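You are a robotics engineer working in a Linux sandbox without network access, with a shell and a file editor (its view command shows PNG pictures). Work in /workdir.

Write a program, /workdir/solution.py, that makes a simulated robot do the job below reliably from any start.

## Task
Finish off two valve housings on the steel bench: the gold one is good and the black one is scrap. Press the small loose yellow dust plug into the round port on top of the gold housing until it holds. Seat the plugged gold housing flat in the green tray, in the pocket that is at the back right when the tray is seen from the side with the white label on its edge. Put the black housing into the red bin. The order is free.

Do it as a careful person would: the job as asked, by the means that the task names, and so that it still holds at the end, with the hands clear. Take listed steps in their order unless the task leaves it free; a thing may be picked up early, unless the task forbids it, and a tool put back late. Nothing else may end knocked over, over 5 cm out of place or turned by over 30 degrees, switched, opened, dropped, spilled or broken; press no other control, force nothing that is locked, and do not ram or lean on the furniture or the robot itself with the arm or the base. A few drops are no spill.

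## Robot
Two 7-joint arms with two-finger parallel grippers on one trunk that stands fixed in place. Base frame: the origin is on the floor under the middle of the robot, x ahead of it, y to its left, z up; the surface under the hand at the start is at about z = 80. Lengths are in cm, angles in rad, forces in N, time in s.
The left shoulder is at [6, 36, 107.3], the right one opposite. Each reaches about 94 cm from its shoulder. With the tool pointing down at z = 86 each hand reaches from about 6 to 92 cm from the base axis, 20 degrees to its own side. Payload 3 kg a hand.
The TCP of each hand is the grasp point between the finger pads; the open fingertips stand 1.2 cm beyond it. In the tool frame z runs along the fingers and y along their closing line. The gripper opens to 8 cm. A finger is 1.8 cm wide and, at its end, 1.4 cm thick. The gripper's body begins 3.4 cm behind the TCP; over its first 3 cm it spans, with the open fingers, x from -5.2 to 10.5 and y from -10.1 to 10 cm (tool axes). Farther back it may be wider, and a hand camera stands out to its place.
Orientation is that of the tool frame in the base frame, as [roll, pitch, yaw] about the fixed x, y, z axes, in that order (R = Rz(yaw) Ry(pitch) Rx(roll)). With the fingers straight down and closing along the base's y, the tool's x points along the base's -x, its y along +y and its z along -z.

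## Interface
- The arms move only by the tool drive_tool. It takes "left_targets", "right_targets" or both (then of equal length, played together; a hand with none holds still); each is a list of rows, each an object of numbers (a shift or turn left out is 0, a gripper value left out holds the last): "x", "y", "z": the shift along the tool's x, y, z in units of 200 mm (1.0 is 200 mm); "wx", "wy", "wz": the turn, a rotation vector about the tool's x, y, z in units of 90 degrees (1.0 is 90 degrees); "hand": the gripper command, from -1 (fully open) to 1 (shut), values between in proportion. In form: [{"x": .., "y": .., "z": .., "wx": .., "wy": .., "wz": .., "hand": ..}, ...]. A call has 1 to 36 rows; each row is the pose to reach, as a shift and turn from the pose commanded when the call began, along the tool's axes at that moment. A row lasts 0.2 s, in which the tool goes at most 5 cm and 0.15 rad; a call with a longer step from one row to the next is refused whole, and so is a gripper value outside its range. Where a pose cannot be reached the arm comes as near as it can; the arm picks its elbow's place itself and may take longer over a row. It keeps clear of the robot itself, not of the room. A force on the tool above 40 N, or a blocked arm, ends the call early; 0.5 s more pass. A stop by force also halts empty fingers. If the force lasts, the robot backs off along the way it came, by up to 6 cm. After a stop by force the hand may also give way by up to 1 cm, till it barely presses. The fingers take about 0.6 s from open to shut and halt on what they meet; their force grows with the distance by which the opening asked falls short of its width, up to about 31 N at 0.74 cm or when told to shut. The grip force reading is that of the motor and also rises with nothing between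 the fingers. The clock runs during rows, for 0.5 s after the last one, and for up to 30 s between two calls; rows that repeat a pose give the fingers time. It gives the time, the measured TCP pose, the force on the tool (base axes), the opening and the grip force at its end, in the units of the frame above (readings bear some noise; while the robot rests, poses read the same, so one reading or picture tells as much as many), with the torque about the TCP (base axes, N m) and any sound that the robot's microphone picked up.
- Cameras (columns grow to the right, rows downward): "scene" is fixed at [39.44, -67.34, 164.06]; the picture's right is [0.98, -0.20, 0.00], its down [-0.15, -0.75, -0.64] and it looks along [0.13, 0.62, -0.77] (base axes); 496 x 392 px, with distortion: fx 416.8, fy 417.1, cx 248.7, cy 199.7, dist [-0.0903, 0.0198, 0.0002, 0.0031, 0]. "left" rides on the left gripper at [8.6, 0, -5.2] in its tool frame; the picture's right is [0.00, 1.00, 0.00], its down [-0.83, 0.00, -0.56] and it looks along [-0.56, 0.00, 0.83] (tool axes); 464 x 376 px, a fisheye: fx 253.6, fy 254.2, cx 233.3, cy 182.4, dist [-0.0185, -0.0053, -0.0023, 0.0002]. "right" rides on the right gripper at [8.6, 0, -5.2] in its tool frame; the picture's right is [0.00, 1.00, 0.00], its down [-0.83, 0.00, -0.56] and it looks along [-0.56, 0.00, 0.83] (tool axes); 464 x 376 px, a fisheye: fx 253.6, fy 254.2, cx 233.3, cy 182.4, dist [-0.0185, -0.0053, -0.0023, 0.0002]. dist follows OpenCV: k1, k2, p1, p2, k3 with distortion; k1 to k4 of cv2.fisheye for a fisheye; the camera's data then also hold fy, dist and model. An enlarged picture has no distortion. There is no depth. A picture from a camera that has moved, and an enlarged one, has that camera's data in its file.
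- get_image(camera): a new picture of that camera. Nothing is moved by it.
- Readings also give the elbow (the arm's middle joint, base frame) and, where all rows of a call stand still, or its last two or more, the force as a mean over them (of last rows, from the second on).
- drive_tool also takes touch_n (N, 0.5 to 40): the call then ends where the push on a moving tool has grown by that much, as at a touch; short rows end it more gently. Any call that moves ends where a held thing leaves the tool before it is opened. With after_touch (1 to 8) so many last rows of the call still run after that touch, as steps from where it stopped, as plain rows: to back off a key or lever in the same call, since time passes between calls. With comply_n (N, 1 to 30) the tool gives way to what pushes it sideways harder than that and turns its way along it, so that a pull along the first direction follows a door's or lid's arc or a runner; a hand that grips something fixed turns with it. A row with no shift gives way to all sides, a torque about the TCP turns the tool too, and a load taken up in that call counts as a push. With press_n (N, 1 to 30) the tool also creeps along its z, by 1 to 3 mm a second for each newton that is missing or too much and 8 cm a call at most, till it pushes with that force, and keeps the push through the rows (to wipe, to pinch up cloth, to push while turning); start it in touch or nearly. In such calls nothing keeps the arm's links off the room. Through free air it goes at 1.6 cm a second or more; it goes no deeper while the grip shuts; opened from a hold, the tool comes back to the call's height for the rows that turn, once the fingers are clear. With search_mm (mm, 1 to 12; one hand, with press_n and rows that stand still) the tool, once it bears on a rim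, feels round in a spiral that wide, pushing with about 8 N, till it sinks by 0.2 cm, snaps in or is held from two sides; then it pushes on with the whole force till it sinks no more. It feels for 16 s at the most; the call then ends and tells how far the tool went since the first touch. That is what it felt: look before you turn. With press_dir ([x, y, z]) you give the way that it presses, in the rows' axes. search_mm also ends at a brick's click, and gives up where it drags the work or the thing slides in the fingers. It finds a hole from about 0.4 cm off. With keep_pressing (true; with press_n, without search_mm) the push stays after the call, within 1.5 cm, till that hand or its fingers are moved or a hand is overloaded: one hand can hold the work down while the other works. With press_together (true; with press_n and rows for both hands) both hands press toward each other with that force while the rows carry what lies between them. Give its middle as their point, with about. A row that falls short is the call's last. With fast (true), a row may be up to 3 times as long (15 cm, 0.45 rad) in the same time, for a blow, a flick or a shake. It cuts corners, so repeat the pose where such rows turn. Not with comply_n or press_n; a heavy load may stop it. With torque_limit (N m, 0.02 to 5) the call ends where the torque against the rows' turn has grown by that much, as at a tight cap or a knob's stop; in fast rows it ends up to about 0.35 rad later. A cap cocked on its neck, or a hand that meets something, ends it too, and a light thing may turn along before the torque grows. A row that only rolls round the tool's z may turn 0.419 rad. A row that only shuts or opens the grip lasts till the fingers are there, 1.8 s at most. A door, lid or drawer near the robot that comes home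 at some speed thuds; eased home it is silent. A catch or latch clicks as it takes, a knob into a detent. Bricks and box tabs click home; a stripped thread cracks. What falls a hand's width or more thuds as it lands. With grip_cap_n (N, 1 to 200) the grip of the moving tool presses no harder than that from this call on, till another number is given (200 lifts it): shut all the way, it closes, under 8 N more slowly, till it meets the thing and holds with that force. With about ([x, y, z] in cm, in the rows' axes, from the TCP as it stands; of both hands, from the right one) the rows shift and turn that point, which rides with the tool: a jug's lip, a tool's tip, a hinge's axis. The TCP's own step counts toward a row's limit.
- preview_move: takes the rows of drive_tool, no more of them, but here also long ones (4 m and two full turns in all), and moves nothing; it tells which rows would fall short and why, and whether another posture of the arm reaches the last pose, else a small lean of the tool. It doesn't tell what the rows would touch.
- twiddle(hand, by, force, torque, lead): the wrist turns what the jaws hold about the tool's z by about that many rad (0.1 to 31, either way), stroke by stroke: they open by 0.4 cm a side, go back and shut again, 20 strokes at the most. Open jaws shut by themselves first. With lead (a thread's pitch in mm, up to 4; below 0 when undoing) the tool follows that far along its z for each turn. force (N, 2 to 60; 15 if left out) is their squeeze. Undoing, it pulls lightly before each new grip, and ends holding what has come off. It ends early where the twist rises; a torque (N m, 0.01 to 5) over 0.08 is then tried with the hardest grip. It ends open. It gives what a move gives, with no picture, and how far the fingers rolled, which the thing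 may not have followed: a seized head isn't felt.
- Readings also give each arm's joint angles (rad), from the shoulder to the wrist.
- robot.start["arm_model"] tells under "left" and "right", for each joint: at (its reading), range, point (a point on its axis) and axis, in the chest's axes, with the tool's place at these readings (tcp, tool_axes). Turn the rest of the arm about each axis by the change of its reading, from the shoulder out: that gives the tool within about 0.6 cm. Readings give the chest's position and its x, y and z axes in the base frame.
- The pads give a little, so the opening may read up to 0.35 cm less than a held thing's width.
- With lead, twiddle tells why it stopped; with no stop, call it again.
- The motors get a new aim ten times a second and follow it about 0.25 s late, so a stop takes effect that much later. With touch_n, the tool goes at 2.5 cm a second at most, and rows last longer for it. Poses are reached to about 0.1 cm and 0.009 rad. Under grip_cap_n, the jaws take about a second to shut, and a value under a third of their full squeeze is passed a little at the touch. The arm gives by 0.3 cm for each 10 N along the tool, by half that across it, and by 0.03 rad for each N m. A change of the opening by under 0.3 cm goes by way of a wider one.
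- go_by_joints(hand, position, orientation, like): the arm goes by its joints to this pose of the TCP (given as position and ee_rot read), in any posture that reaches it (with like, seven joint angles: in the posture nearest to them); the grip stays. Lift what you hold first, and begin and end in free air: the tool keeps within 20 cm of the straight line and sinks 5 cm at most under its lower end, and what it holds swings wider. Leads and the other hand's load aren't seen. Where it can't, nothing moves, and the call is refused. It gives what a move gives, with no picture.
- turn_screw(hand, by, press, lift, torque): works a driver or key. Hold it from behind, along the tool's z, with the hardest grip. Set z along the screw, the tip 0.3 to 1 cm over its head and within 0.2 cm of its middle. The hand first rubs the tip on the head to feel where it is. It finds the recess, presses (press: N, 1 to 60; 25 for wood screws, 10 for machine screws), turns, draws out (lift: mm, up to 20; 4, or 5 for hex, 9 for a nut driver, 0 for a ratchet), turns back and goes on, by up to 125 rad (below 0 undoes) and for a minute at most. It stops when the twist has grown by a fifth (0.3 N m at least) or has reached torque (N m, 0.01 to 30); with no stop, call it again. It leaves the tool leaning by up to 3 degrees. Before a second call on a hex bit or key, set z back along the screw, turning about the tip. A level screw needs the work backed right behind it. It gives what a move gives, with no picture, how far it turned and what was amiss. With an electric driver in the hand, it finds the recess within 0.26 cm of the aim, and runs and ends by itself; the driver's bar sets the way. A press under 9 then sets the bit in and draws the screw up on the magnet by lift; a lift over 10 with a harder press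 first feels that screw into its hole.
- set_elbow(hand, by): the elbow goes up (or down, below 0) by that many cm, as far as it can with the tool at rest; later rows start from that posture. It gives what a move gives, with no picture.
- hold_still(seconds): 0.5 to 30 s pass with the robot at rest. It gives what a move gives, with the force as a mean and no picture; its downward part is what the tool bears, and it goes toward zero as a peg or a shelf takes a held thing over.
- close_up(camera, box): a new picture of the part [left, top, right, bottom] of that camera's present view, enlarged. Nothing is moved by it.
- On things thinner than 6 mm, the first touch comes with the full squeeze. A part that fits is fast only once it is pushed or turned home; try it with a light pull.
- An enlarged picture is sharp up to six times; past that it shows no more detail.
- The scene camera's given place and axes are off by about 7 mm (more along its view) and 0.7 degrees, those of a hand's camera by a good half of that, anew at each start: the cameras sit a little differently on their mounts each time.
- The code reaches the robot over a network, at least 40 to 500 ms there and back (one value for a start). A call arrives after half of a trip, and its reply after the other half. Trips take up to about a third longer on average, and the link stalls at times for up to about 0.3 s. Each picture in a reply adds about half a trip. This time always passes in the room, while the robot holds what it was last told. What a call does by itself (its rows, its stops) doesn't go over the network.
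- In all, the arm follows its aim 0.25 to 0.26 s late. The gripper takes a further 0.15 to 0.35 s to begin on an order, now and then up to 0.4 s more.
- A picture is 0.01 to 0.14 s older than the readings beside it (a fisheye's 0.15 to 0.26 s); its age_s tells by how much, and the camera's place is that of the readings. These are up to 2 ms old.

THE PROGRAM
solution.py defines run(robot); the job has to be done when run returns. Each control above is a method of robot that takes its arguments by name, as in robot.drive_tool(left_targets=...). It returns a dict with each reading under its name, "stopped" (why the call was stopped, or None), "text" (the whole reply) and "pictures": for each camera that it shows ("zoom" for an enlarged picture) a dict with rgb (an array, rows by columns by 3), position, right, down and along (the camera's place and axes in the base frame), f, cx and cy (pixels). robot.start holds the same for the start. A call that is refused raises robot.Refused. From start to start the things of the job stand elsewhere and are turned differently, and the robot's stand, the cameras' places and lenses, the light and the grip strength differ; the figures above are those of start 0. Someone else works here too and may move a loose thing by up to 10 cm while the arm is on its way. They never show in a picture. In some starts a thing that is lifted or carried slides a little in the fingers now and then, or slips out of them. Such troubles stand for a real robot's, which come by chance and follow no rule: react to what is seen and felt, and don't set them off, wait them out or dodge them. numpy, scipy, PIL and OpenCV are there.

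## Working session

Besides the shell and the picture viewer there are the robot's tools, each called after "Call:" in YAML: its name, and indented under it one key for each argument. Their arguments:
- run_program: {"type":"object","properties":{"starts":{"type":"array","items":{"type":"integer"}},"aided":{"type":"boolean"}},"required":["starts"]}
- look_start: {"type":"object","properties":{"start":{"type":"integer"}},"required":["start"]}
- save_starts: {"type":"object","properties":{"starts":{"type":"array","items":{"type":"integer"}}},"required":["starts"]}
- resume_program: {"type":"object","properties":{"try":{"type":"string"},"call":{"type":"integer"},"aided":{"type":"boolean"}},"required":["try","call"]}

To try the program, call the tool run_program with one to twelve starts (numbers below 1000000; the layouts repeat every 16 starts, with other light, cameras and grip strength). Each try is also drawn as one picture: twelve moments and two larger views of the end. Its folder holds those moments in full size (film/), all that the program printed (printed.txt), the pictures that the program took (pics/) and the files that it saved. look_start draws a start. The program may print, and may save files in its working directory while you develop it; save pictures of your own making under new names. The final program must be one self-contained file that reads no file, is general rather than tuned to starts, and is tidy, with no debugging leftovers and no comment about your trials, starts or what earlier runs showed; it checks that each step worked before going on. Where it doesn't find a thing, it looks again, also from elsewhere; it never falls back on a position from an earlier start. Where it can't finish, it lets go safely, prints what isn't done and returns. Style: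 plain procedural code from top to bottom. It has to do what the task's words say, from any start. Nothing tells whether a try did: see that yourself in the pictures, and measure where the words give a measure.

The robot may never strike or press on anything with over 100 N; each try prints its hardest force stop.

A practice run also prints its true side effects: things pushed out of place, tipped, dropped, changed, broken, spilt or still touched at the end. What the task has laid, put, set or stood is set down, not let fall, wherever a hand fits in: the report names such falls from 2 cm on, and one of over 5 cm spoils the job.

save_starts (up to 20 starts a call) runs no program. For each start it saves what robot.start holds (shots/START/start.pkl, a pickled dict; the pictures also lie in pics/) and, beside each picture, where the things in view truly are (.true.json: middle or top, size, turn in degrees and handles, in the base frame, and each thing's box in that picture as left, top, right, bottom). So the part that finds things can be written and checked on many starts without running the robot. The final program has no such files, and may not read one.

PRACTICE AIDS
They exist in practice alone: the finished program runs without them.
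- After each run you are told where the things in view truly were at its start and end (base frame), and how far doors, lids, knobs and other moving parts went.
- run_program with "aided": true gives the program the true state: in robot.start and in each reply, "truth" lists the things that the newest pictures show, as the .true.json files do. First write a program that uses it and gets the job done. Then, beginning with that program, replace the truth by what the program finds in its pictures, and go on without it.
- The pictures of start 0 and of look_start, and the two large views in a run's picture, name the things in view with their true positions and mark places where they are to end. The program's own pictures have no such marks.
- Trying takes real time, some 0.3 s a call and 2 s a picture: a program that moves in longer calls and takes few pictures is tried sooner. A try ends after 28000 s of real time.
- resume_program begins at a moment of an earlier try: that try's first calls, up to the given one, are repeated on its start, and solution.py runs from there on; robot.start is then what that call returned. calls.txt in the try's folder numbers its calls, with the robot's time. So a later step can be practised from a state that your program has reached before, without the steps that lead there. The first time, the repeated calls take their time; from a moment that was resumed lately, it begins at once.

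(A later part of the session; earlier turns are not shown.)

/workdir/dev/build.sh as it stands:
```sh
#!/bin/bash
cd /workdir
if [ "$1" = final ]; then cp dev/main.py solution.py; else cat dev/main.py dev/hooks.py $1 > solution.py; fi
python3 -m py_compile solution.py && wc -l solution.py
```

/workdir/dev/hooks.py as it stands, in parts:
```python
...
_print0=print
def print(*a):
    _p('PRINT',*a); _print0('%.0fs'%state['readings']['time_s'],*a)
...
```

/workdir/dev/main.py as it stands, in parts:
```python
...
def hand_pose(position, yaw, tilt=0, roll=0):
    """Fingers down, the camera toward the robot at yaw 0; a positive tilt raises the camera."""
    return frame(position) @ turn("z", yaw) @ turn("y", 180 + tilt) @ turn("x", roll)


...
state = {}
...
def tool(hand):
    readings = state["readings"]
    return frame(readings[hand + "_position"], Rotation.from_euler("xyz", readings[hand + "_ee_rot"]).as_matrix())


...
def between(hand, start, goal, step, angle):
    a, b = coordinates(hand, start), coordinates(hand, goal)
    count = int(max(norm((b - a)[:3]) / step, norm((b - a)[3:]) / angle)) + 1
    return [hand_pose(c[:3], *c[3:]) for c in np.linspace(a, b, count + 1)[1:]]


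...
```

```bash
cd /workdir && cat runs/008_start0/log.txt | cut -c1-260
```

```text
   1.8   r 6  [55.06, -28.15, 114.17, 0.09, 15.01, 0.21] w 7.98 F [0.0, 0.3, 0.6] j7 0.138 el 139
   3.6   l 6  [55.08, 10.21, 113.98, 0.32, 15.13, -0.21] w 8.01 F [1.1, 0.9, -0.2] j7 0.449 el 138
   3.6 #0 guess bin [56.19, -29.38, 86.21] [-45.4, -0.1, -0.0] score 1.00 TRUE [56.1, -29.0, 86.2] yaw -45.0 tilt 0  
   3.6 #1 guess tray [76.77, 9.89, 80.92] [87.5, -0.1, -0.5] score 0.91 TRUE [76.2, 10.0, 80.8] yaw -92.0 tilt 0  
   3.6 #2 guess gold housing [65.32, 8.14, 81.1] [83.3, -0.0, 0.1] score 1.00 TRUE [64.8, 8.2, 81.1] yaw -96.0 tilt 0  
   3.6 #3 guess black housing [62.75, -6.19, 81.02] [95.0, 0.1, -0.1] score 0.99 TRUE [62.6, -5.6, 81.1] yaw 95.0 tilt 0  
   3.6 #4 guess plug [54.51, 18.08, 81.03] [-0.2, -0.0, 0.0] score 0.97 TRUE [54.0, 18.0, 81.0] yaw -90.0 tilt 0  
  11.7   r 7  [45.74, -43.52, 115.91, -0.38, 0.0, -0.32] w 7.98 F [0.3, 0.3, -0.5] j7 -0.122 el 139
  11.7 #5 guess gold housing [65.33, 8.14, 81.09] [83.3, -0.0, 0.1] score 1.00 TRUE [64.8, 8.2, 81.1] yaw -96.0 tilt 0  
  15.4   l 11  [69.22, 9.86, 98.55, 24.27, 9.85, 0.26] w 8.01 F [0.1, 0.3, -0.1] j7 0.763 el 130
  15.4 #6 fit gold housing [65.21, 8.25, 81.14] [-96.5, 0.1, 0.3] score 0.81 TRUE [64.8, 8.2, 81.1] yaw -96.0 tilt 0  
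  15.4 #7 fit gold housing [64.95, 8.82, 81.13] [-96.9, 0.1, 0.3] score 1.00 TRUE [64.8, 8.2, 81.1] yaw -96.0 tilt 0 mount [0.47, 0.34, 0.07, 0.87, 0.3, 0.39] 
  18.6   l 11  [65.29, 15.86, 93.94, -34.64, -9.85, 0.09] w 8.01 F [1.2, -0.1, 0.6] j7 -0.267 el 134
  18.6 #8 fit gold housing [65.33, 8.47, 81.18] [-96.8, 0.2, 0.2] score 1.00 TRUE [64.8, 8.2, 81.1] yaw -96.0 tilt 0  
  18.6 #9 fit gold housing [64.87, 8.45, 81.47] [-96.7, 0.3, 0.6] score 1.00 TRUE [64.8, 8.2, 81.1] yaw -96.0 tilt 0 mount [0.26, 0.17, -0.35, 0.59, 0.08, 0.29] 
  22.3   l 13  [58.85, 12.07, 95.74, -104.89, 10.2, -0.09] w 8.01 F [-0.6, -1.2, 0.4] j7 -1.141 el 136
  22.3 #10 fit gold housing [65.04, 8.07, 81.7] [-96.7, 0.3, 0.6] score 0.94 TRUE [64.8, 8.2, 81.1] yaw -96.0 tilt 0  
  22.3 #11 fit gold housing [64.91, 8.2, 80.98] [-96.1, 0.2, 0.6] score 0.69 TRUE [64.8, 8.2, 81.1] yaw -96.0 tilt 0 mount [0.21, -0.3, 0.2, 0.18, -0.25, -0.43] 
  25.6   l 11  [62.15, 7.68, 94.42, -165.1, 27.67, 0.03] w 8.01 F [-0.3, 0.9, 0.0] j7 -1.67 el 135
  25.6 #12 fit gold housing [64.91, 8.24, 80.95] [-96.1, 0.1, 0.4] score 0.68 TRUE [64.8, 8.2, 81.1] yaw -96.0 tilt 0  
  25.6 #13 fit gold housing [64.92, 8.21, 81.01] [-96.0, 0.1, 0.6] score 0.68 TRUE [64.8, 8.2, 81.1] yaw -96.0 tilt 0 mount [0.24, -0.29, 0.19, 0.17, -0.28, -0.51] 
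  30.6   l 20  [56.19, 9.59, 110.59, -27.54, 16.62, -0.09] w 8.01 F [-0.1, 0.0, 1.1] j7 0.04 el 136
  32.4   l 6  [54.9, 10.08, 113.95, -0.09, 15.13, -0.03] w 8.01 F [0.1, 0.0, -0.8] j7 0.447 el 138
  32.4 #14 guess plug [54.12, 18.03, 80.97] [-1.0, -0.0, 0.0] score 1.00 TRUE [54.0, 18.0, 81.0] yaw -90.0 tilt 0  
  34.6   l 2  [54.91, 10.07, 113.95, -0.21, 15.13, -0.03] w 3.97 F [0.1, 0.5, 0.6] j7 0.447 el 138
  37.3   l 10  [53.96, 17.94, 87.04, -0.89, -0.0, 0.09] w 3.97 F [-0.2, 0.0, 0.1] j7 0.386 el 136
  37.3 #15 rest plug [54.1, 18.04, 80.98] [-1.0, -0.1, 0.0] score 0.92 TRUE [54.0, 18.0, 81.0] yaw -90.0 tilt 0  
  38.8   l 3  [54.08, 18.05, 85.14, -0.89, -0.0, 0.09] w 3.97 F [-0.7, -0.1, 0.5] j7 0.391 el 135
  41.2   l 9 {'touch_n': 4} [54.18, 17.95, 82.47, -0.89, -0.06, -0.38] w 3.97 F [-0.3, 0.9, 0.3] j7 0.419 el 134
  41.2 #16 rest plug [54.14, 18.06, 80.98] [-1.0, -0.2, -0.1] score 0.96 TRUE [54.0, 18.0, 81.0] yaw -90.0 tilt 0  
  42.7   l 3  [54.23, 18.08, 82.08, -0.89, -0.0, 0.09] w 3.97 F [0.2, 0.7, -0.2] j7 0.405 el 134
  44.2   l 2  [54.23, 18.08, 82.08, -0.89, -0.0, 0.09] w 1.9 F [0.3, 0.3, 0.5] j7 0.405 el 134
  45.6   l 2  [54.23, 18.08, 82.11, -0.89, -0.0, 0.09] w 1.2 F [-0.4, 1.5, 0.6] j7 0.405 el 134
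  47.1   l 4  [54.12, 18.16, 84.93, -0.89, -0.0, 0.09] w 1.19 F [-0.7, -0.5, -0.4] j7 0.389 el 135
  47.1 #17 fit plug [54.02, 18.22, 83.8] [-0.9, 0.3, 0.2] score 1.00 TRUE [53.9, 18.2, 83.9] yaw -90.0 tilt 0  inhand [0.1, 0.06, 1.13] [-180.0, -0.3, -179.7]
  52.6   l 20  [65.07, 9.64, 102.6, 38.82, -0.92, 1.12] w 1.19 F [0.1, 0.0, -0.2] j7 1.138 el 135
  55.4   l 11  [64.72, 9.3, 86.47, 38.82, -0.57, 0.72] w 1.19 F [0.2, -0.3, 0.4] j7 1.175 el 130
  55.4 #18 rest gold housing [64.86, 8.24, 81.06] [-96.2, 0.1, 0.6] score 0.87 TRUE [64.8, 8.2, 81.1] yaw -96.0 tilt 0  
  55.4 #19 fit plug [64.59, 9.2, 85.38] [38.8, -0.6, -0.6] score 1.00 TRUE [64.5, 9.2, 85.4] yaw -50.0 tilt 1  inhand [0.17, 0.02, 1.09] [-180.0, 0.0, -179.9]
  57.1   l 3  [64.78, 9.62, 84.8, 38.82, -0.69, 0.02] w 1.19 F [-0.2, -0.2, -0.3] j7 1.176 el 129
  58.4   l 3  [64.9, 9.74, 84.56, 38.77, -0.52, 0.72] w 1.19 F [0.3, 0.7, 0.5] j7 1.168 el 129
  59.6   l 3  [64.87, 9.75, 84.56, 39.17, -0.29, 0.44] w 1.19 F [-0.2, 0.3, -0.3] j7 1.173 el 129
  60.9   l 3  [64.96, 9.73, 84.54, 38.71, -0.29, 0.38] w 1.19 F [-0.1, -0.7, 0.6] j7 1.164 el 129
  62.1   l 3  [64.96, 9.62, 84.55, 38.71, -0.69, 0.09] w 1.19 F [-0.5, 0.9, 0.4] j7 1.175 el 129
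  63.3   l 3  [64.88, 9.67, 84.65, 39.22, -0.57, 0.78] w 1.19 F [0.2, -0.8, -0.5] j7 1.176 el 129
  65.7   l 5 {'press_n': 16, 'search_mm': 3} [64.95, 9.67, 83.71, 39.22, -0.17, 0.61] w 1.19 F [-0.1, -0.5, 1.7] j7 1.171 el 128 the left tool went since the first touch: [0.08, -0.02, -0.08] heard: snap stopped in row 5 (left hand): it sank and bears again, o
  67.2   l 2  [64.93, 9.67, 83.7, 39.22, -0.17, 0.61] w 2.98 F [-0.2, -0.7, 0.6] j7 1.171 el 128
  68.6   l 4  [64.96, 9.68, 88.69, 39.22, -0.17, 0.61] w 2.98 F [-0.2, 0.5, 1.2] j7 1.159 el 131
  68.6 #20 rest gold housing [64.91, 8.22, 81.06] [-96.1, 0.1, 0.5] score 0.88 TRUE [64.8, 8.2, 81.1] yaw -96.0 tilt 0  
  73.0   l 17  [55.08, 10.03, 113.77, -0.03, 15.07, 0.21] w 2.98 F [-0.8, -0.3, -0.7] j7 0.45 el 137
  73.0 #21 guess tray [76.33, 10.04, 80.74] [88.1, 0.0, 0.1] score 0.86 TRUE [76.2, 10.0, 80.8] yaw -92.0 tilt 0  
  73.0 #22 guess gold housing [64.97, 8.24, 80.95] [-96.1, -0.0, 0.1] score 1.00 TRUE [64.8, 8.2, 81.1] yaw -96.0 tilt 0  
  73.0 PRINT Could not yet seat the gold housing in the tray: there is no grip on the gold housing that reaches its pocket
  76.7   l 2  [55.09, 10.03, 113.76, -0.03, 15.07, 0.21] w 7.99 F [-0.4, -0.3, 0.2] j7 0.45 el 137
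  79.4   l 10  [45.76, 40.05, 116.45, -0.32, -0.17, -0.32] w 7.99 F [-0.1, 0.3, -0.2] j7 -0.061 el 139
  81.5   r 7  [55.01, -27.96, 114.28, -0.09, 14.9, 0.09] w 7.98 F [0.1, 0.4, 0.4] j7 0.141 el 139
  81.5 #23 guess black housing [62.78, -6.15, 80.93] [95.1, 0.1, -0.1] score 1.00 TRUE [62.6, -5.6, 81.1] yaw 95.0 tilt 0  
  84.9   r 9  [66.43, -7.73, 102.96, -22.09, 10.08, 0.02] w 7.98 F [-0.1, -1.1, 0.0] j7 0.784 el 131
  84.9 #24 fit black housing [62.63, -5.98, 81.04] [95.1, 0.1, 0.1] score 0.97 TRUE [62.6, -5.6, 81.1] yaw 95.0 tilt 0  
  84.9 #25 fit black housing [62.6, -5.48, 80.96] [95.3, 0.1, -0.0] score 0.97 TRUE [62.6, -5.6, 81.1] yaw 95.0 tilt 0 mount [0.23, -0.32, -0.08, -0.2, 0.47, 0.01] 
  91.0   r 23  [54.71, -4.95, 93.78, 58.19, -10.2, 0.03] w 7.98 F [0.5, -0.6, 0.7] j7 -0.506 el 136
  91.0 #26 fit black housing [62.47, -5.62, 80.82] [95.0, 0.1, -0.0] score 0.92 TRUE [62.6, -5.6, 81.1] yaw 95.0 tilt 0  
  91.0 #27 fit black housing [62.59, -5.66, 80.89] [95.4, 0.1, 0.1] score 0.91 TRUE [62.6, -5.6, 81.1] yaw 95.0 tilt 0 mount [0.15, -0.29, -0.05, -0.25, 0.34, -0.22] 
  95.8   r 17  [70.08, -5.67, 95.19, 108.21, 10.08, -0.21] w 7.98 F [0.2, 1.2, 0.6] j7 -1.232 el 128
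  95.8 #28 fit black housing [62.63, -5.76, 80.97] [95.6, 0.1, -0.0] score 0.77 TRUE [62.6, -5.6, 81.1] yaw 95.0 tilt 0  
  95.8 #29 fit black housing [62.6, -5.69, 81.02] [95.4, 0.0, 0.2] score 0.77 TRUE [62.6, -5.6, 81.1] yaw 95.0 tilt 0 mount [0.11, -0.16, -0.15, -0.13, 0.37, -0.18] 
 101.5   r 20  [59.72, -5.97, 108.1, 188.19, 28.19, 0.21] w 7.98 F [-0.1, 0.9, -0.1] j7 -2.478 el 139
 103.3   r 6  [59.83, -5.97, 94.35, 188.37, 27.96, -0.32] w 7.98 F [-0.9, -0.5, 0.4] j7 -2.086 el 136
 103.3 #30 fit black housing [62.54, -5.73, 80.79] [95.3, 0.0, 0.5] score 0.80 TRUE [62.6, -5.6, 81.1] yaw 95.0 tilt 0  
 103.3 #31 fit black housing [62.6, -5.7, 81.04] [95.4, -0.0, 0.2] score 0.69 TRUE [62.6, -5.6, 81.1] yaw 95.0 tilt 0 mount [0.13, -0.21, -0.18, -0.24, 0.32, -0.26] 
 108.4   r 20  [57.16, -18.61, 113.69, 83.51, 20.68, -0.49] w 7.98 F [1.1, 0.6, -0.3] j7 -0.944 el 138
 112.0   r 15  [55.01, -27.66, 114.05, 0.21, 14.67, 0.21] w 7.98 F [-0.3, 0.5, -0.3] j7 0.14 el 139
 112.0 #32 guess bin [56.07, -29.06, 86.29] [-45.1, -0.2, 0.0] score 1.00 TRUE [56.1, -29.0, 86.2] yaw -45.0 tilt 0  
 112.0 #33 guess black housing [62.6, -5.66, 81.01] [95.5, 0.0, -0.0] score 1.00 TRUE [62.6, -5.6, 81.1] yaw 95.0 tilt 0  
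 115.5   r 2  [55.02, -27.67, 114.05, 0.21, 14.67, 0.21] w 5.41 F [-0.7, 0.1, 0.3] j7 0.14 el 139
 121.0   r 24  [62.92, -5.93, 87.41, 95.2, -0.11, -0.09] w 5.41 F [-1.1, -0.5, 0.5] j7 -1.021 el 130
 121.0 #34 rest black housing [62.6, -5.69, 81.01] [95.4, -0.2, -0.1] score 1.00 TRUE [62.6, -5.6, 81.1] yaw 95.0 tilt 0  
 122.5   r 3  [62.52, -5.75, 84.85, 95.72, -0.11, -0.09] w 5.41 F [-1.0, -0.3, 0.6] j7 -1.011 el 129
 125.0   r 9 {'touch_n': 4} [62.34, -5.28, 81.89, 95.2, -0.52, 0.03] w 5.41 F [-0.3, 0.6, 0.9] j7 -0.986 el 128
 125.0 #35 rest black housing [62.56, -5.69, 81.05] [95.5, -0.4, -0.1] score 1.00 TRUE [62.6, -5.6, 81.1] yaw 95.0 tilt 0  
 126.5   r 3  [62.62, -5.75, 82.02, 95.2, -0.57, 0.03] w 5.41 F [-0.1, -0.5, 0.0] j7 -0.995 el 127
 127.7   r 3  [62.54, -5.78, 82.02, 95.72, 0.06, 0.44] w 5.41 F [0.1, 0.2, -0.7] j7 -0.991 el 128
 128.9   r 3  [62.58, -5.68, 81.89, 95.66, -0.57, -0.03] w 5.41 F [0.1, 0.2, 0.2] j7 -1.002 el 127
 130.2   r 2  [62.58, -5.68, 81.89, 95.66, -0.57, -0.03] w 3.49 F [1.2, -1.3, 0.4] j7 -1.002 el 127
 131.6   r 2  [62.57, -5.68, 81.88, 95.66, -0.57, -0.03] w 2.76 F [-0.1, -0.2, 0.3] j7 -1.002 el 127
 133.1   r 4  [62.75, -5.65, 84.85, 95.66, -0.52, -0.03] w 2.76 F [0.1, 0.8, -1.1] j7 -1.016 el 129
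 138.6   r 24  [56.17, -32.8, 98.62, 135.02, 0.11, 0.03] w 2.76 F [0.2, -1.0, -1.4] j7 -2.297 el 139
 138.6 #36 rest bin [55.97, -28.87, 86.28] [-45.0, -0.2, -0.0] score 0.90 TRUE [56.1, -29.0, 86.2] yaw -45.0 tilt 0  
 140.1   r 3  [56.22, -32.54, 98.2, 134.91, 0.0, 0.03] w 2.76 F [0.3, -0.1, -0.6] j7 -2.29 el 139
 144.8   r 20 {'touch_n': 4} [56.24, -32.78, 88.43, 134.91, 0.0, 0.03] w 2.76 F [0.1, -0.2, -0.9] j7 -2.227 el 137
 147.0   r 8 {'touch_n': 4} [56.23, -32.49, 85.39, 134.91, 0.4, -0.38] w 2.76 F [0.0, 1.0, -1.1] j7 -2.176 el 136
 149.7   r 10 {'touch_n': 4} [56.44, -32.48, 84.29, 134.91, 0.8, 0.38] w 2.76 F [0.1, -0.2, 2.3] j7 -2.164 el 135
 149.7 PRINT no floor
 151.1   r 2  [56.4, -32.5, 84.28, 135.31, 0.8, 0.32] w 4.57 F [-0.1, -1.7, 3.2] j7 -2.171 el 135
 153.0   r 6  [56.37, -32.61, 98.25, 135.37, 0.4, 0.09] w 4.57 F [0.1, 0.0, 0.1] j7 -2.295 el 139
 158.1   r 22  [55.06, -27.86, 113.97, -0.09, 14.78, -0.32] w 4.57 F [0.0, -0.1, 0.4] j7 0.134 el 139
 158.1 #37 guess black housing [78.41, 20.45, 81.03] [1.7, 0.0, 0.0] score 0.62 TRUE [72.3, 36.6, 81.9] yaw -89.0 tilt 0  
 158.1 #38 guess black housing [56.53, -32.58, 81.06] [-44.9, 0.1, 0.4] score 0.97 TRUE [56.4, -32.5, 81.5] yaw 135.0 tilt 0  
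 161.3   r 7  [46.08, -44.51, 116.24, -0.09, 0.4, 0.21] w 4.57 F [0.1, -0.1, -0.7] j7 -0.269 el 139
 164.0   l 10  [55.23, 9.89, 114.18, 0.38, 15.13, 0.09] w 7.99 F [0.3, -0.3, 0.0] j7 0.459 el 137
 164.0 #39 guess tray [76.33, 10.04, 80.78] [88.1, 0.0, 0.1] score 0.90 TRUE [76.2, 10.0, 80.8] yaw -92.0 tilt 0  
 164.0 #40 guess gold housing [64.98, 8.24, 81.0] [-96.1, -0.0, 0.1] score 1.00 TRUE [64.8, 8.2, 81.1] yaw -96.0 tilt 0  
 164.0 PRINT Could not yet seat the gold housing in the tray: there is no grip on the gold housing that reaches its pocket
 167.1   l 2  [55.23, 9.92, 114.17, 0.38, 15.13, 0.09] w 7.99 F [0.2, 0.1, -0.4] j7 0.459 el 137
 169.8   l 10  [45.87, 40.06, 115.47, -0.26, 0.11, -0.21] w 7.99 F [0.2, 0.2, -0.5] j7 -0.07 el 139
 169.8 PRINT Not done: seat the gold housing in the tray
```

View /workdir/runs/008_start0/film.png

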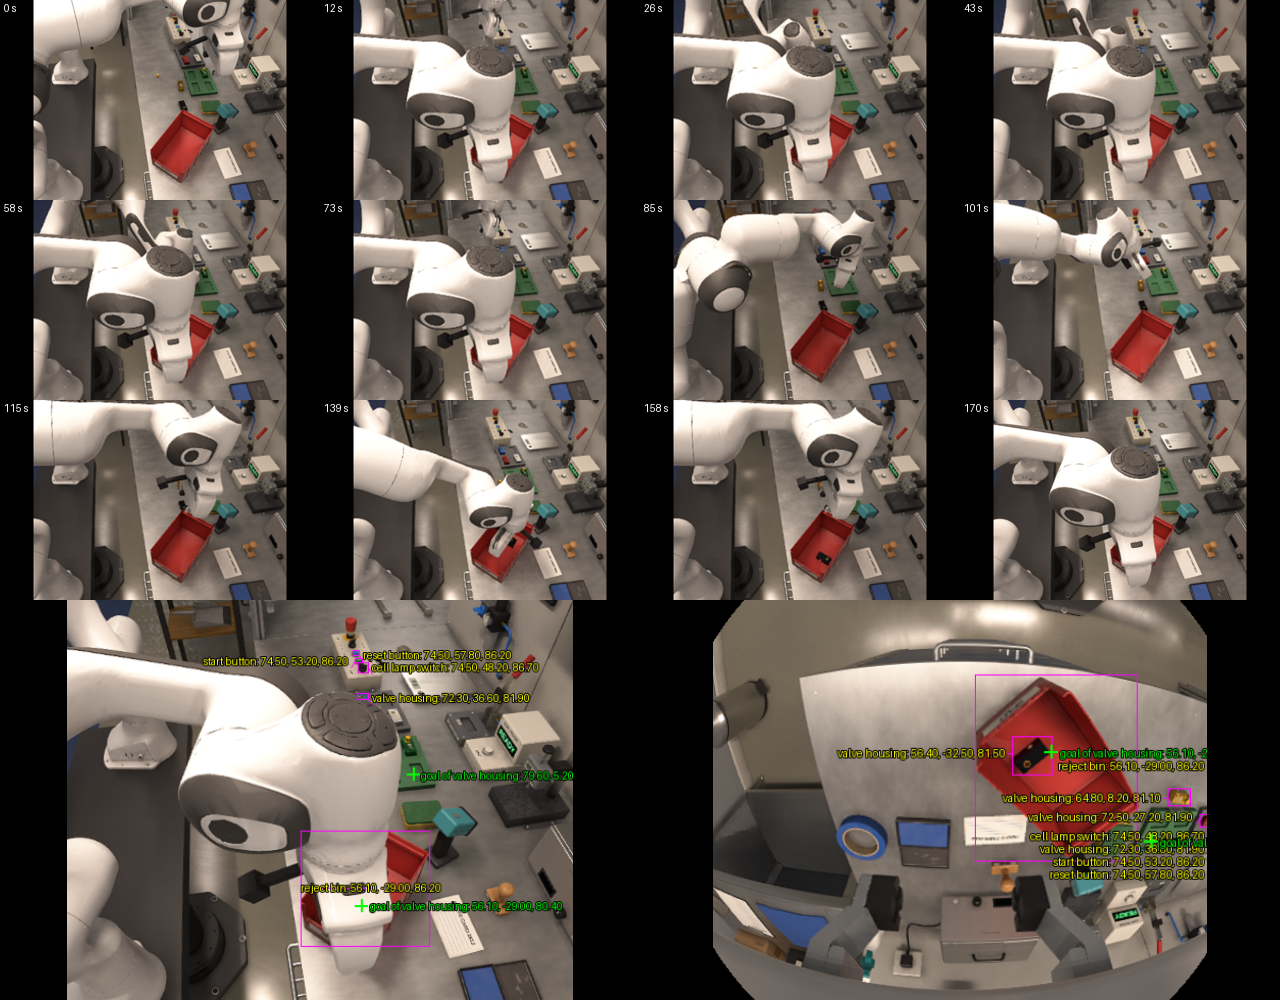

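View /workdir/runs/008_start0/sheet0.jpg

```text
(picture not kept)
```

View /workdir/runs/008_start0/sheet1.jpg

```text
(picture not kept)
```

```bash
cd /workdir && head -c 1500 runs/008_start0/calls.txt; ls runs/008_start0 runs/008_start0/pics | head -30; cat dev/lib0.py | head -80
```

```text
1 1.8 s drive_tool
2 3.6 s drive_tool
3 3.8 s get_image
4 4.0 s get_image
5 4.2 s get_image
6 4.5 s close_up
7 5.1 s get_image
8 5.4 s close_up
9 5.8 s get_image
10 6.1 s close_up
11 6.5 s get_image
12 6.8 s close_up
13 7.3 s get_image
14 7.5 s close_up
15 11.7 s drive_tool
16 11.8 s get_image
17 12.1 s close_up
18 15.4 s drive_tool
19 15.6 s close_up
20 18.6 s drive_tool
21 18.8 s close_up
22 22.3 s drive_tool
23 22.4 s close_up
24 25.6 s drive_tool
25 25.7 s close_up
26 30.6 s drive_tool
27 32.4 s drive_tool
28 32.6 s get_image
29 32.8 s close_up
30 34.6 s drive_tool
31 37.3 s drive_tool
32 37.5 s close_up
33 38.8 s drive_tool
34 41.2 s drive_tool
35 41.4 s close_up
36 42.7 s drive_tool
37 44.2 s drive_tool
38 45.6 s drive_tool
39 47.1 s drive_tool
40 47.2 s close_up
41 52.6 s drive_tool
42 55.4 s drive_tool
43 55.5 s close_up
44 55.8 s close_up
45 57.1 s drive_tool
46 58.4 s drive_tool
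47 59.6 s drive_tool
48 60.9 s drive_tool
49 62.1 s drive_tool
50 63.3 s drive_tool
51 65.7 s drive_tool
52 67.2 s drive_tool
53 68.6 s drive_tool
54 68.7 s close_up
55 73.0 s drive_tool
56 73.1 s get_image
57 73.4 s close_up
58 73.8 s get_image
59 74.1 s close_up
60 76.7 s drive_tool
61 79.4 s drive_tool
62 81.5 s drive_tool
63 81.7 s get_image
64 82.0 s close_up
65 84.9 s drive_tool
66 85.0 s close_up
67 91.0 s drive_tool
68 91.1 s close_up
69 95.8 s drive_tool
70 95.9 s close_up
71 101.5 s drive_tool
72 103.3 s drive_tool
73 103.5 s close_up
74 108.4 s drive_tool
75 112.0 s drive_tool
76 runs/008_start0:
calls.txt
film
film.png
log.txt
pics
printed.txt
sheet0.jpg
sheet1.jpg
solution.py

runs/008_start0/pics:
000_left.json
000_left.png
000_right.json
000_right.png
000_scene.json
000_scene.png
003_left.json
003_left.png
004_right.json
004_right.png
005_right.json
005_right.png
006_zoom.json
006_zoom.png
007_left.json
007_left.png
009_zoom.json
009_zoom.png
import numpy as np, cv2, pickle
from scipy.spatial.transform import Rotation as Rot
DOWN=np.diag([-1.,1.,-1.])
S={'ang':{'left':np.zeros(2),'right':np.zeros(2)}}
def note(r):
    S.setdefault('r',{}).update(r); return r
def pose(hand):
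    r=S['r']; return np.array(r[hand+'_position'],float), Rot.from_euler('xyz',r[hand+'_ee_rot']).as_matrix()
def down(yaw=0,tilt=0):
    return Rot.from_euler('z',yaw,degrees=True).as_matrix()@DOWN@Rot.from_euler('y',tilt,degrees=True).as_matrix()
def row(p0,R0,p,R):
    d=R0.T@(np.array(p,float)-p0); w=Rot.from_matrix(R0.T@R).as_rotvec()
    return dict(zip(('x','y','z','wx','wy','wz'),map(float,np.r_[d/20,w/(np.pi/2)])))
def move(robot,hand,p,yaw=None,tilt=None,grip=None,step=4.0,quiet=False,**kw):
    a0=S['ang'][hand]; a1=np.array([a0[0] if yaw is None else yaw,a0[1] if tilt is None else tilt],float)
    p=np.array(p,float); ps,_=pose(hand)
    n=int(max(1,np.ceil(np.linalg.norm(p-ps)/step),np.ceil(np.linalg.norm(a1-a0)/7)))
    way=[(ps+(p-ps)*k/n,down(*(a0+(a1-a0)*k/n))) for k in range(1,n+1)]
    for i in range(0,n,20):
        p0,R0=pose(hand)
        rows=[row(p0,R0,*w) for w in way[i:i+20]]
        if grip is not None:
            for r in rows: r['hand']=grip
        r=note(robot.drive_tool(**{hand+'_targets':rows},**kw))
    S['ang'][hand]=a1
    q,Q=pose(hand)
    if not quiet: print(hand,'->',np.round(p,2),a1,'err',np.round(q-p,2),np.round(Rot.from_matrix(Q@down(*a1).T).as_rotvec(),3),r['stopped'],r[hand+'_force'],r[hand+'_gripper_width'],r['time_s'])
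    return r
def grip(robot,hand,v,**kw):
    r=note(robot.drive_tool(**{hand+'_targets':[{'hand':v}]*2},**kw))
    print('grip',r[hand+'_gripper_width'],r[hand+'_grip_force'],r['stopped'],r[hand+'_force']);return r
def project(pic,P):
    P=np.atleast_2d(P)-pic['position']
    c=np.stack([P@pic['right'],P@pic['down'],P@pic['along']],1)
    rr=np.hypot(c[:,0],c[:,1]);th=np.arctan2(rr,c[:,2]);k=pic['dist']
    td=th*(1+k[0]*th**2+k[1]*th**4+k[2]*th**6+k[3]*th**8)
    return np.stack([pic['cx']+pic['f']*td*c[:,0]/rr,pic['cy']+pic['fy']*td*c[:,1]/rr],1)
def zoom(robot,hand,P,half):
    p,R=pose(hand)
    pic=dict(f=253.6,fy=254.2,cx=233.3,cy=182.4,dist=[-0.0185,-0.0053,-0.0023,0.0002],position=p+R@[8.6,0,-5.2],right=R[:,1],down=R@[-.8272,0,-.5619],along=R@[-.5619,0,.8272])
    u,v=project(pic,P)[0]
    r=robot.close_up(camera=hand,box=[int(u-half),int(v-half),int(u+half),int(v+half)])
    S['truth']=r.get('truth')
    return r['pictures']['zoom']
def extra(r):
    return [l for l in r['text'].split('\n') if not l.startswith(('left_','right_','chest','time_s'))]
```

```bash
cd /workdir && cat > dev/exp_motion.py <<'EOF'

def run(robot):
    state.update(robot=robot, readings=dict(robot.start), held={'left':None,'right':None})
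    hand='right'
    cmd=[tool(hand)]
    def go(goal,step=2.0,pad=2,**kw):
        poses=between(hand,cmd[0],goal,step,7)+[goal]*pad
        into=inv(cmd[0]); rows=[]
        for pose in poses:
            s=into@pose
            v=np.r_[s[:3,3]/20,Rotation.from_matrix(s[:3,:3]).as_rotvec()/(np.pi/2)]
            rows.append(dict(zip(("x","y","z","wx","wy","wz"),v.tolist())))
        r=robot.drive_tool(right_targets=rows,**kw); state['readings'].update(r)
        d=goal[:3,3]-cmd[0][:3,3]
        cmd[0]=goal
        m=tool(hand)
        _print0('d',np.round(d,2),kw,'pad',pad,'err',np.round(m[:3,3]-goal[:3,3],2),np.round(np.degrees(Rotation.from_matrix(m[:3,:3]@goal[:3,:3].T).as_rotvec()),2),r['right_joint angles'],r['time_s'])
    P=np.array([62.6,-5.7,100.])
    go(hand_pose(P,95),4)
    go(hand_pose(P,95))
    go(hand_pose(P,95))
    go(hand_pose(P-[0,0,2],95))
    go(hand_pose(P-[0,0,4.7],95),0.4,touch_n=4)
    go(hand_pose(P-[0,0,4.7],95))
    go(hand_pose(P-[0,0,5],95))
    go(hand_pose(P-[0,0,5],95))
    for d in ([0.1,0,0],[0.2,0,0],[0.3,0,0],[0.2,0,0],[0.1,0,0],[0,0,0],[0,0.1,0],[0,0.2,0],[0,0.3,0],[0,0,0],[0,0,2],[0,0,0],[0,0,2],[0,0,0]):
        go(hand_pose(P-[0,0,5]+d,95))
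    go(hand_pose(P,95))
    go(hand_pose(P-[0,0,4.7],95),0.4,touch_n=4)
    go(hand_pose(P,95))
    go(hand_pose(P-[0,0,4.7],95),0.4)
    go(hand_pose(P,95))
    go(hand_pose(P-[0,0,4.7],95),0.4,pad=8)
    go(hand_pose(P,95))
    go(hand_pose(P-[0,0,4.7],95),0.4,pad=8,touch_n=4)
    go(hand_pose(P,95))
EOF
dev/build.sh dev/exp_motion.py
```

```text
1150 solution.py
```

Call:
run_program:
  starts: [0]
  aided: true

```text
start 0: the program ran to its end; ended at 56 s after 31 calls; force stops 0; side effects: none; picture: runs/009_start0/film.png
truly, at the start (base frame, cm): valve housing middle [64.8, 8.2, 81.1], turned -96.0 degrees; green tray fourth pocket top [79.6, 5.2, 80.8], turned -92.0 degrees; valve housing middle [62.6, -5.6, 81.1], turned 95.0 degrees; reject bin top [56.1, -29.0, 80.4], turned -45.0 degrees; code reader middle [77.4, -19.9, 88.3], turned -160.0 degrees; dust plug middle [54.0, 18.0, 81.0], turned -90.0 degrees; reject bin middle [56.1, -29.0, 86.2], turned -45.0 degrees; valve housing middle [72.5, 27.2, 81.9], turned -89.0 degrees; dust plug middle [79.8, 15.9, 83.5], turned -92.0 degrees; valve housing middle [72.3, 36.6, 81.9], turned -89.0 degrees; valve housing middle [80.0, 14.6, 81.9], turned -92.0 degrees; valve housing middle [79.7, 27.4, 81.9], turned -89.0 degrees; part tray middle [76.2, 10.0, 80.8], turned -92.0 degrees; part tray middle [76.0, 32.0, 80.8], turned -89.0 degrees; sponge middle [76.0, -9.0, 81.6]; cell lamp switch middle [74.5, 48.2, 86.7], turned to 90.0 degrees (shut 0.0, open 90.0)
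truly, at the end (base frame, cm): valve housing middle [64.8, 8.2, 81.1], turned -96.0 degrees; green tray fourth pocket top [79.6, 5.2, 80.8], turned -92.0 degrees; valve housing middle [62.6, -5.6, 81.1], turned 95.0 degrees; reject bin top [56.1, -29.0, 80.4], turned -45.0 degrees; sponge middle [76.0, -9.0, 81.6]; code reader middle [77.4, -19.9, 88.3], turned -160.0 degrees; part tray middle [76.2, 10.0, 80.8], turned -92.0 degrees; reject bin middle [56.1, -29.0, 86.2], turned -45.0 degrees; dust plug middle [54.0, 18.0, 81.0], turned -90.0 degrees; dust plug middle [79.8, 15.9, 83.5], turned -92.0 degrees; valve housing middle [80.0, 14.6, 81.9], turned -92.0 degrees; valve housing middle [72.5, 27.2, 81.9], turned -89.0 degrees; route card middle [74.0, -37.0, 80.1], turned -87.0 degrees; gauge plunger middle [101.5, -10.0, 98.0], slid to -0.0 (shut 0.0, open 2.9); rubber stamp middle [85.0, -34.0, 83.9], turned -86.0 degrees; valve housing middle [79.7, 27.4, 81.9], turned -89.0 degrees
truly, parts that move: cell lamp switch turns from 0 (shut) to 90 (open) degrees: 90 at the start, 90 to 90 on the way, 90 at the end; gauge plunger slides from 0 (shut) to 29 (open) mm: -0 at the start, -0 to -0 on the way, -0 at the end
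r [-0.01  0.02  0.03] [ 0.   -0.03  0.09] [0.234, 0.429, 0.284, 1.819, -0.148, 0.915, -1.077] 18.9
d [-0.1  0.   0. ] {} pad 2 err [0.02 0.   0.05] [ 0.   -0.03  0.09] [0.234, 0.428, 0.284, 1.822, -0.147, 0.913, -1.075] 20.1
d [-0.1  0.   0. ] {} pad 2 err [0.12 0.   0.05] [ 0.   -0.03  0.09] [0.234, 0.428, 0.284, 1.822, -0.147, 0.913, -1.075] 21.3
d [0.  0.1 0. ] {} pad 2 err [0.02 0.04 0.03] [ 0.   -0.03  0.09] [0.236, 0.426, 0.284, 1.822, -0.148, 0.913, -1.073] 22.6
d [0.  0.1 0. ] {} pad 2 err [ 0.02 -0.06  0.03] [ 0.   -0.03  0.09] [0.236, 0.428, 0.284, 1.822, -0.148, 0.913, -1.073] 23.8
d [0.  0.1 0. ] {} pad 2 err [-0.02  0.    0.09] [ 0.   -0.03  0.09] [0.237, 0.428, 0.286, 1.822, -0.148, 0.915, -1.07] 25.1
d [ 0.  -0.3  0. ] {} pad 2 err [ 0.   -0.02  0.07] [ 0.   -0.03  0.09] [0.234, 0.424, 0.284, 1.827, -0.147, 0.911, -1.075] 26.3
d [0. 0. 2.] {} pad 2 err [-0.09  0.11 -0.03] [-0.01  0.09  0.09] [0.23, 0.398, 0.291, 1.813, -0.136, 0.951, -1.079] 27.7
d [ 0.  0. -2.] {} pad 2 err [-0.01  0.    0.01] [ 0.   -0.03  0.09] [0.232, 0.424, 0.286, 1.827, -0.148, 0.909, -1.075] 29.2
d [0. 0. 2.] {} pad 2 err [-0.04  0.01  0.06] [ 0.   -0.03  0.09] [0.229, 0.396, 0.291, 1.813, -0.136, 0.953, -1.08] 30.6
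d [ 0.  0. -2.] {} pad 2 err [-0.06  0.05 -0.01] [ 0.   -0.03  0.09] [0.232, 0.424, 0.288, 1.829, -0.148, 0.909, -1.072] 32.0
d [0. 0. 5.] {} pad 2 err [ 0.05  0.04 -0.04] [ 0.   -0.03  0.09] [0.223, 0.365, 0.3, 1.782, -0.124, 1.014, -1.089] 33.7
d [ 0.   0.  -4.7] {'touch_n': 4} pad 2 err [0.08 0.05 0.04] [ 0.   -0.03  0.09] [0.23, 0.424, 0.29, 1.82, -0.148, 0.92, -1.073] 37.1
d [0.  0.  4.7] {} pad 2 err [-0.03  0.1   0.05] [ 0.   -0.03  0.09] [0.222, 0.363, 0.304, 1.782, -0.126, 1.016, -1.087] 38.8
d [ 0.   0.  -4.7] {} pad 2 err [ 0.07 -0.02  0.  ] [ 0.   -0.03  0.09] [0.227, 0.424, 0.291, 1.822, -0.15, 0.918, -1.073] 42.2
d [0.  0.  4.7] {} pad 2 err [ 0.06 -0.01 -0.02] [ 0.   -0.03  0.09] [0.218, 0.365, 0.304, 1.782, -0.126, 1.016, -1.089] 43.9
d [ 0.   0.  -4.7] {} pad 8 err [ 0.03 -0.01  0.02] [ 0.   -0.03  0.09] [0.225, 0.422, 0.295, 1.824, -0.15, 0.918, -1.073] 48.5
d [0.  0.  4.7] {} pad 2 err [ 0.06 -0.02 -0.15] [ 0.   -0.03  0.09] [0.216, 0.365, 0.307, 1.784, -0.127, 1.012, -1.087] 50.1
d [ 0.   0.  -4.7] {'touch_n': 4} pad 8 err [0.03 0.15 0.04] [ 0.   -0.03  0.09] [0.225, 0.424, 0.297, 1.82, -0.152, 0.92, -1.07] 54.8
d [0.  0.  4.7] {} pad 2 err [-0.08  0.04  0.14] [ 0.   -0.03  0.09] [0.215, 0.361, 0.309, 1.784, -0.127, 1.018, -1.086] 56.4
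```

```bash
cd /workdir && head -12 runs/009_start0/printed.txt
```

```text
d [ -1.6   14.89 -21.49] {} pad 2 err [ 0.03  0.05 -0.09] [ 0.   -0.03  0.09] [0.229, 0.365, 0.295, 1.782, -0.122, 1.014, -1.091] 3.8
d [0. 0. 0.] {} pad 2 err [ 0.03  0.04 -0.07] [ 0.   -0.03  0.09] [0.229, 0.365, 0.295, 1.782, -0.122, 1.014, -1.091] 5.0
d [0. 0. 0.] {} pad 2 err [ 0.03  0.04 -0.08] [ 0.   -0.03  0.09] [0.229, 0.365, 0.295, 1.782, -0.122, 1.014, -1.091] 6.3
d [ 0.  0. -2.] {} pad 2 err [ 0.03 -0.1  -0.02] [ 0.   -0.03  0.09] [0.229, 0.384, 0.291, 1.805, -0.131, 0.97, -1.087] 7.7
d [ 0.   0.  -2.7] {'touch_n': 4} pad 2 err [0.02 0.14 0.17] [ 0.   -0.03  0.09] [0.236, 0.421, 0.286, 1.82, -0.145, 0.922, -1.073] 10.2
d [0. 0. 0.] {} pad 2 err [0.02 0.14 0.17] [ 0.   -0.03  0.09] [0.236, 0.421, 0.286, 1.82, -0.145, 0.922, -1.073] 11.4
d [ 0.   0.  -0.3] {} pad 2 err [-0.03  0.03  0.15] [ 0.   -0.03  0.09] [0.234, 0.424, 0.284, 1.826, -0.147, 0.915, -1.075] 12.6
d [0. 0. 0.] {} pad 2 err [-0.03  0.03  0.15] [ 0.   -0.03  0.09] [0.234, 0.424, 0.284, 1.826, -0.147, 0.915, -1.075] 13.9
d [0.1 0.  0. ] {} pad 2 err [0.   0.03 0.14] [ 0.   -0.03  0.09] [0.234, 0.426, 0.284, 1.822, -0.147, 0.915, -1.075] 15.1
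d [0.1 0.  0. ] {} pad 2 err [-0.01  0.02  0.03] [ 0.   -0.03  0.09] [0.234, 0.429, 0.284, 1.819, -0.148, 0.915, -1.077] 16.4
d [0.1 0.  0. ] {} pad 2 err [-0.12  0.02  0.03] [ 0.   -0.03  0.09] [0.234, 0.429, 0.284, 1.819, -0.148, 0.915, -1.075] 17.6
d [-0.1  0.   0. ] {} pad 2 err [-0.01  0.02  0.03] [ 0.   -0.03  0.09] [0.234, 0.429, 0.284, 1.819, -0.148, 0.915, -1.077] 18.9
```

```bash
cd /workdir && cat runs/008_start0/pics/003_left.json; echo; cat runs/008_start0/pics/019_zoom.json; echo; python3 - <<'EOF'
import pickle,numpy as np
s=pickle.load(open('shots/0/start.pkl','rb'))
print({k:(v if k not in('pictures','arm_model','text','truth') else '...') for k,v in s.items()})
p=s['pictures']['left']; print({k:v for k,v in p.items() if k!='rgb'})
print(s['text'][:1500])
print(s['arm_model']['left'])
EOF
```

```text
{"position": [48.22, 10.15, 121.19], "right": [-0.0052, 1.0, 0.0037], "down": [0.9451, 0.0037, 0.3267], "along": [0.3267, 0.0052, -0.9451], "f": 253.6, "cx": 233.3, "cy": 182.4, "fy": 254.2, "dist": [-0.0185, -0.0053, -0.0023, 0.0002], "model": "fisheye", "age_s": 0.209}
{"position": [48.25, 10.19, 121.16], "right": [-0.0049, 1.0, 0.0037], "down": [0.9452, 0.0035, 0.3266], "along": [0.3266, 0.0051, -0.9452], "f": 1466.4, "cx": 324.3, "cy": 131.6, "age_s": 0.181}
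{'stopped': None, 'text': '...', 'time_s': 0.0, 'left_position': [59.64, 20.27, 118.32], 'left_ee_rot': [-3.141, 0.0, 3.141], 'left_force': [0.8, 0.4, -0.8], 'left_wrist_torque': [0.05, 0.01, 0.02], 'left_gripper_width': 8.01, 'left_grip_force': 0.0, 'left_joint angles': [0.199, -0.014, 0.086, 1.794, 0.002, 1.36, 0.284], 'left_elbow': [13.3, 33.56, 139.04], 'right_position': [64.2, -20.59, 121.49], 'right_ee_rot': [-3.141, 0.0, -3.141], 'right_force': [-0.2, -1.1, -0.3], 'right_wrist_torque': [0.03, -0.02, -0.03], 'right_gripper_width': 7.98, 'right_grip_force': 0.1, 'right_joint angles': [0.182, 0.136, 0.086, 1.527, -0.012, 1.478, 0.267], 'right_elbow': [18.11, -33.1, 137.42], 'chest position': [-0.01, -0.0, 107.29], 'chest axes': [[1.0, -0.0002, 0.0], [0.0002, 1.0, 0.0], [0.0, 0.0, 1.0]], 'pictures': '...', 'arm_model': '...'}
{'position': array([ 51.13,  20.28, 123.5 ]), 'right': array([-7.e-04,  1.e+00,  7.e-04]), 'down': array([8.272e-01, 1.000e-04, 5.619e-01]), 'along': array([ 0.5619,  0.001 , -0.8272]), 'f': 253.6, 'cx': 233.3, 'cy': 182.4, 'fy': 254.2, 'dist': array([-0.0185, -0.0053, -0.0023,  0.0002]), 'model': 'fisheye', 'age_s': 0.185}
time_s: 0.0
left_position: [59.64, 20.27, 118.32]
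left_ee_rot: [-3.141, 0.0, 3.141]
left_force: [0.8, 0.4, -0.8]
left_wrist_torque: [0.05, 0.01, 0.02]
left_gripper_width: 8.01
left_grip_force: 0.0
left_joint angles: [0.199, -0.014, 0.086, 1.794, 0.002, 1.36, 0.284]
left_elbow: [13.3, 33.56, 139.04]
right_position: [64.2, -20.59, 121.49]
right_ee_rot: [-3.141, 0.0, -3.141]
right_force: [-0.2, -1.1, -0.3]
right_wrist_torque: [0.03, -0.02, -0.03]
right_gripper_width: 7.98
right_grip_force: 0.1
right_joint angles: [0.182, 0.136, 0.086, 1.527, -0.012, 1.478, 0.267]
right_elbow: [18.11, -33.1, 137.42]
chest position: [-0.01, -0.0, 107.29]
chest axes: [[1.0, -0.0002, 0.0], [0.0002, 1.0, 0.0], [0.0, 0.0, 1.0]]
{'at': [0.19897, -0.01344, 0.0857, 1.7949, 0.00105, 1.35979, 0.28414], 'range': [[-2.86234, 2.86234], [-1.72788, 1.72788], [-2.86234, 2.86234], [0.10472, 3.03687], [-2.86234, 2.86234], [-0.57596, 3.12414], [-3.64774, 2.07694]], 'point': [[6.0, 36.0, 0.0], [6.0, 36.0, 0.0], [5.59, 36.08, 31.6], [13.5, 33.77, 31.71], [51.2, 22.74, 31.74], [51.2, 22.74, 31.74], [59.65, 20.27, 21.04]], 'axis': [[0.0, 0.0, -1.0], [0.1976, 0.9803, 0.0], [0.0131, -0.0026, -0.9999], [0.2807, 0.9598, 0.0011], [-0.9386, 0.2743, 0.2093], [0.2805, 0.9599, 0.0001], [-0.0001, 0.0, 1.0]], 'slides': [False, False, False, False, False, False, False], 'tcp': [59.65, 20.27, 11.04], 'tool_axes': [[-1.0, 0.0002, -0.0001], [0.0002, 1.0, 0.0], [0.0001, 0.0, -1.0]]}
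```

```bash
cd /workdir && python3 - <<'EOF'
s=open('dev/exp_motion.py').read()
i=s.index("    go(hand_pose(P,95))")
s=s[:i]+'''    D=[]
    def shot():
        pic=robot.close_up(camera='right',box=[190,100,280,190])['pictures']['zoom']; D.append((cmd[0],dict(state['readings'],pictures=None),pic))
    for y in np.arange(95,96.3,0.15):
        go(hand_pose(P,y)); shot()
    for t in np.arange(0.15,1.3,0.15):
        go(hand_pose(P,96.2,t)); shot()
    for x in np.arange(0.04,0.4,0.04):
        go(hand_pose(P+[x,0,0],96.2,1.2)); shot()
    _pickle.dump(D,open('data.pkl','wb'))
'''
s=s.replace("P=np.array([62.6,-5.7,100.])","P=np.array([62.6,-11.7,100.])")
open('dev/exp_motion2.py','w').write(s)
EOF
dev/build.sh dev/exp_motion2.py
```

```text
1142 solution.py
```

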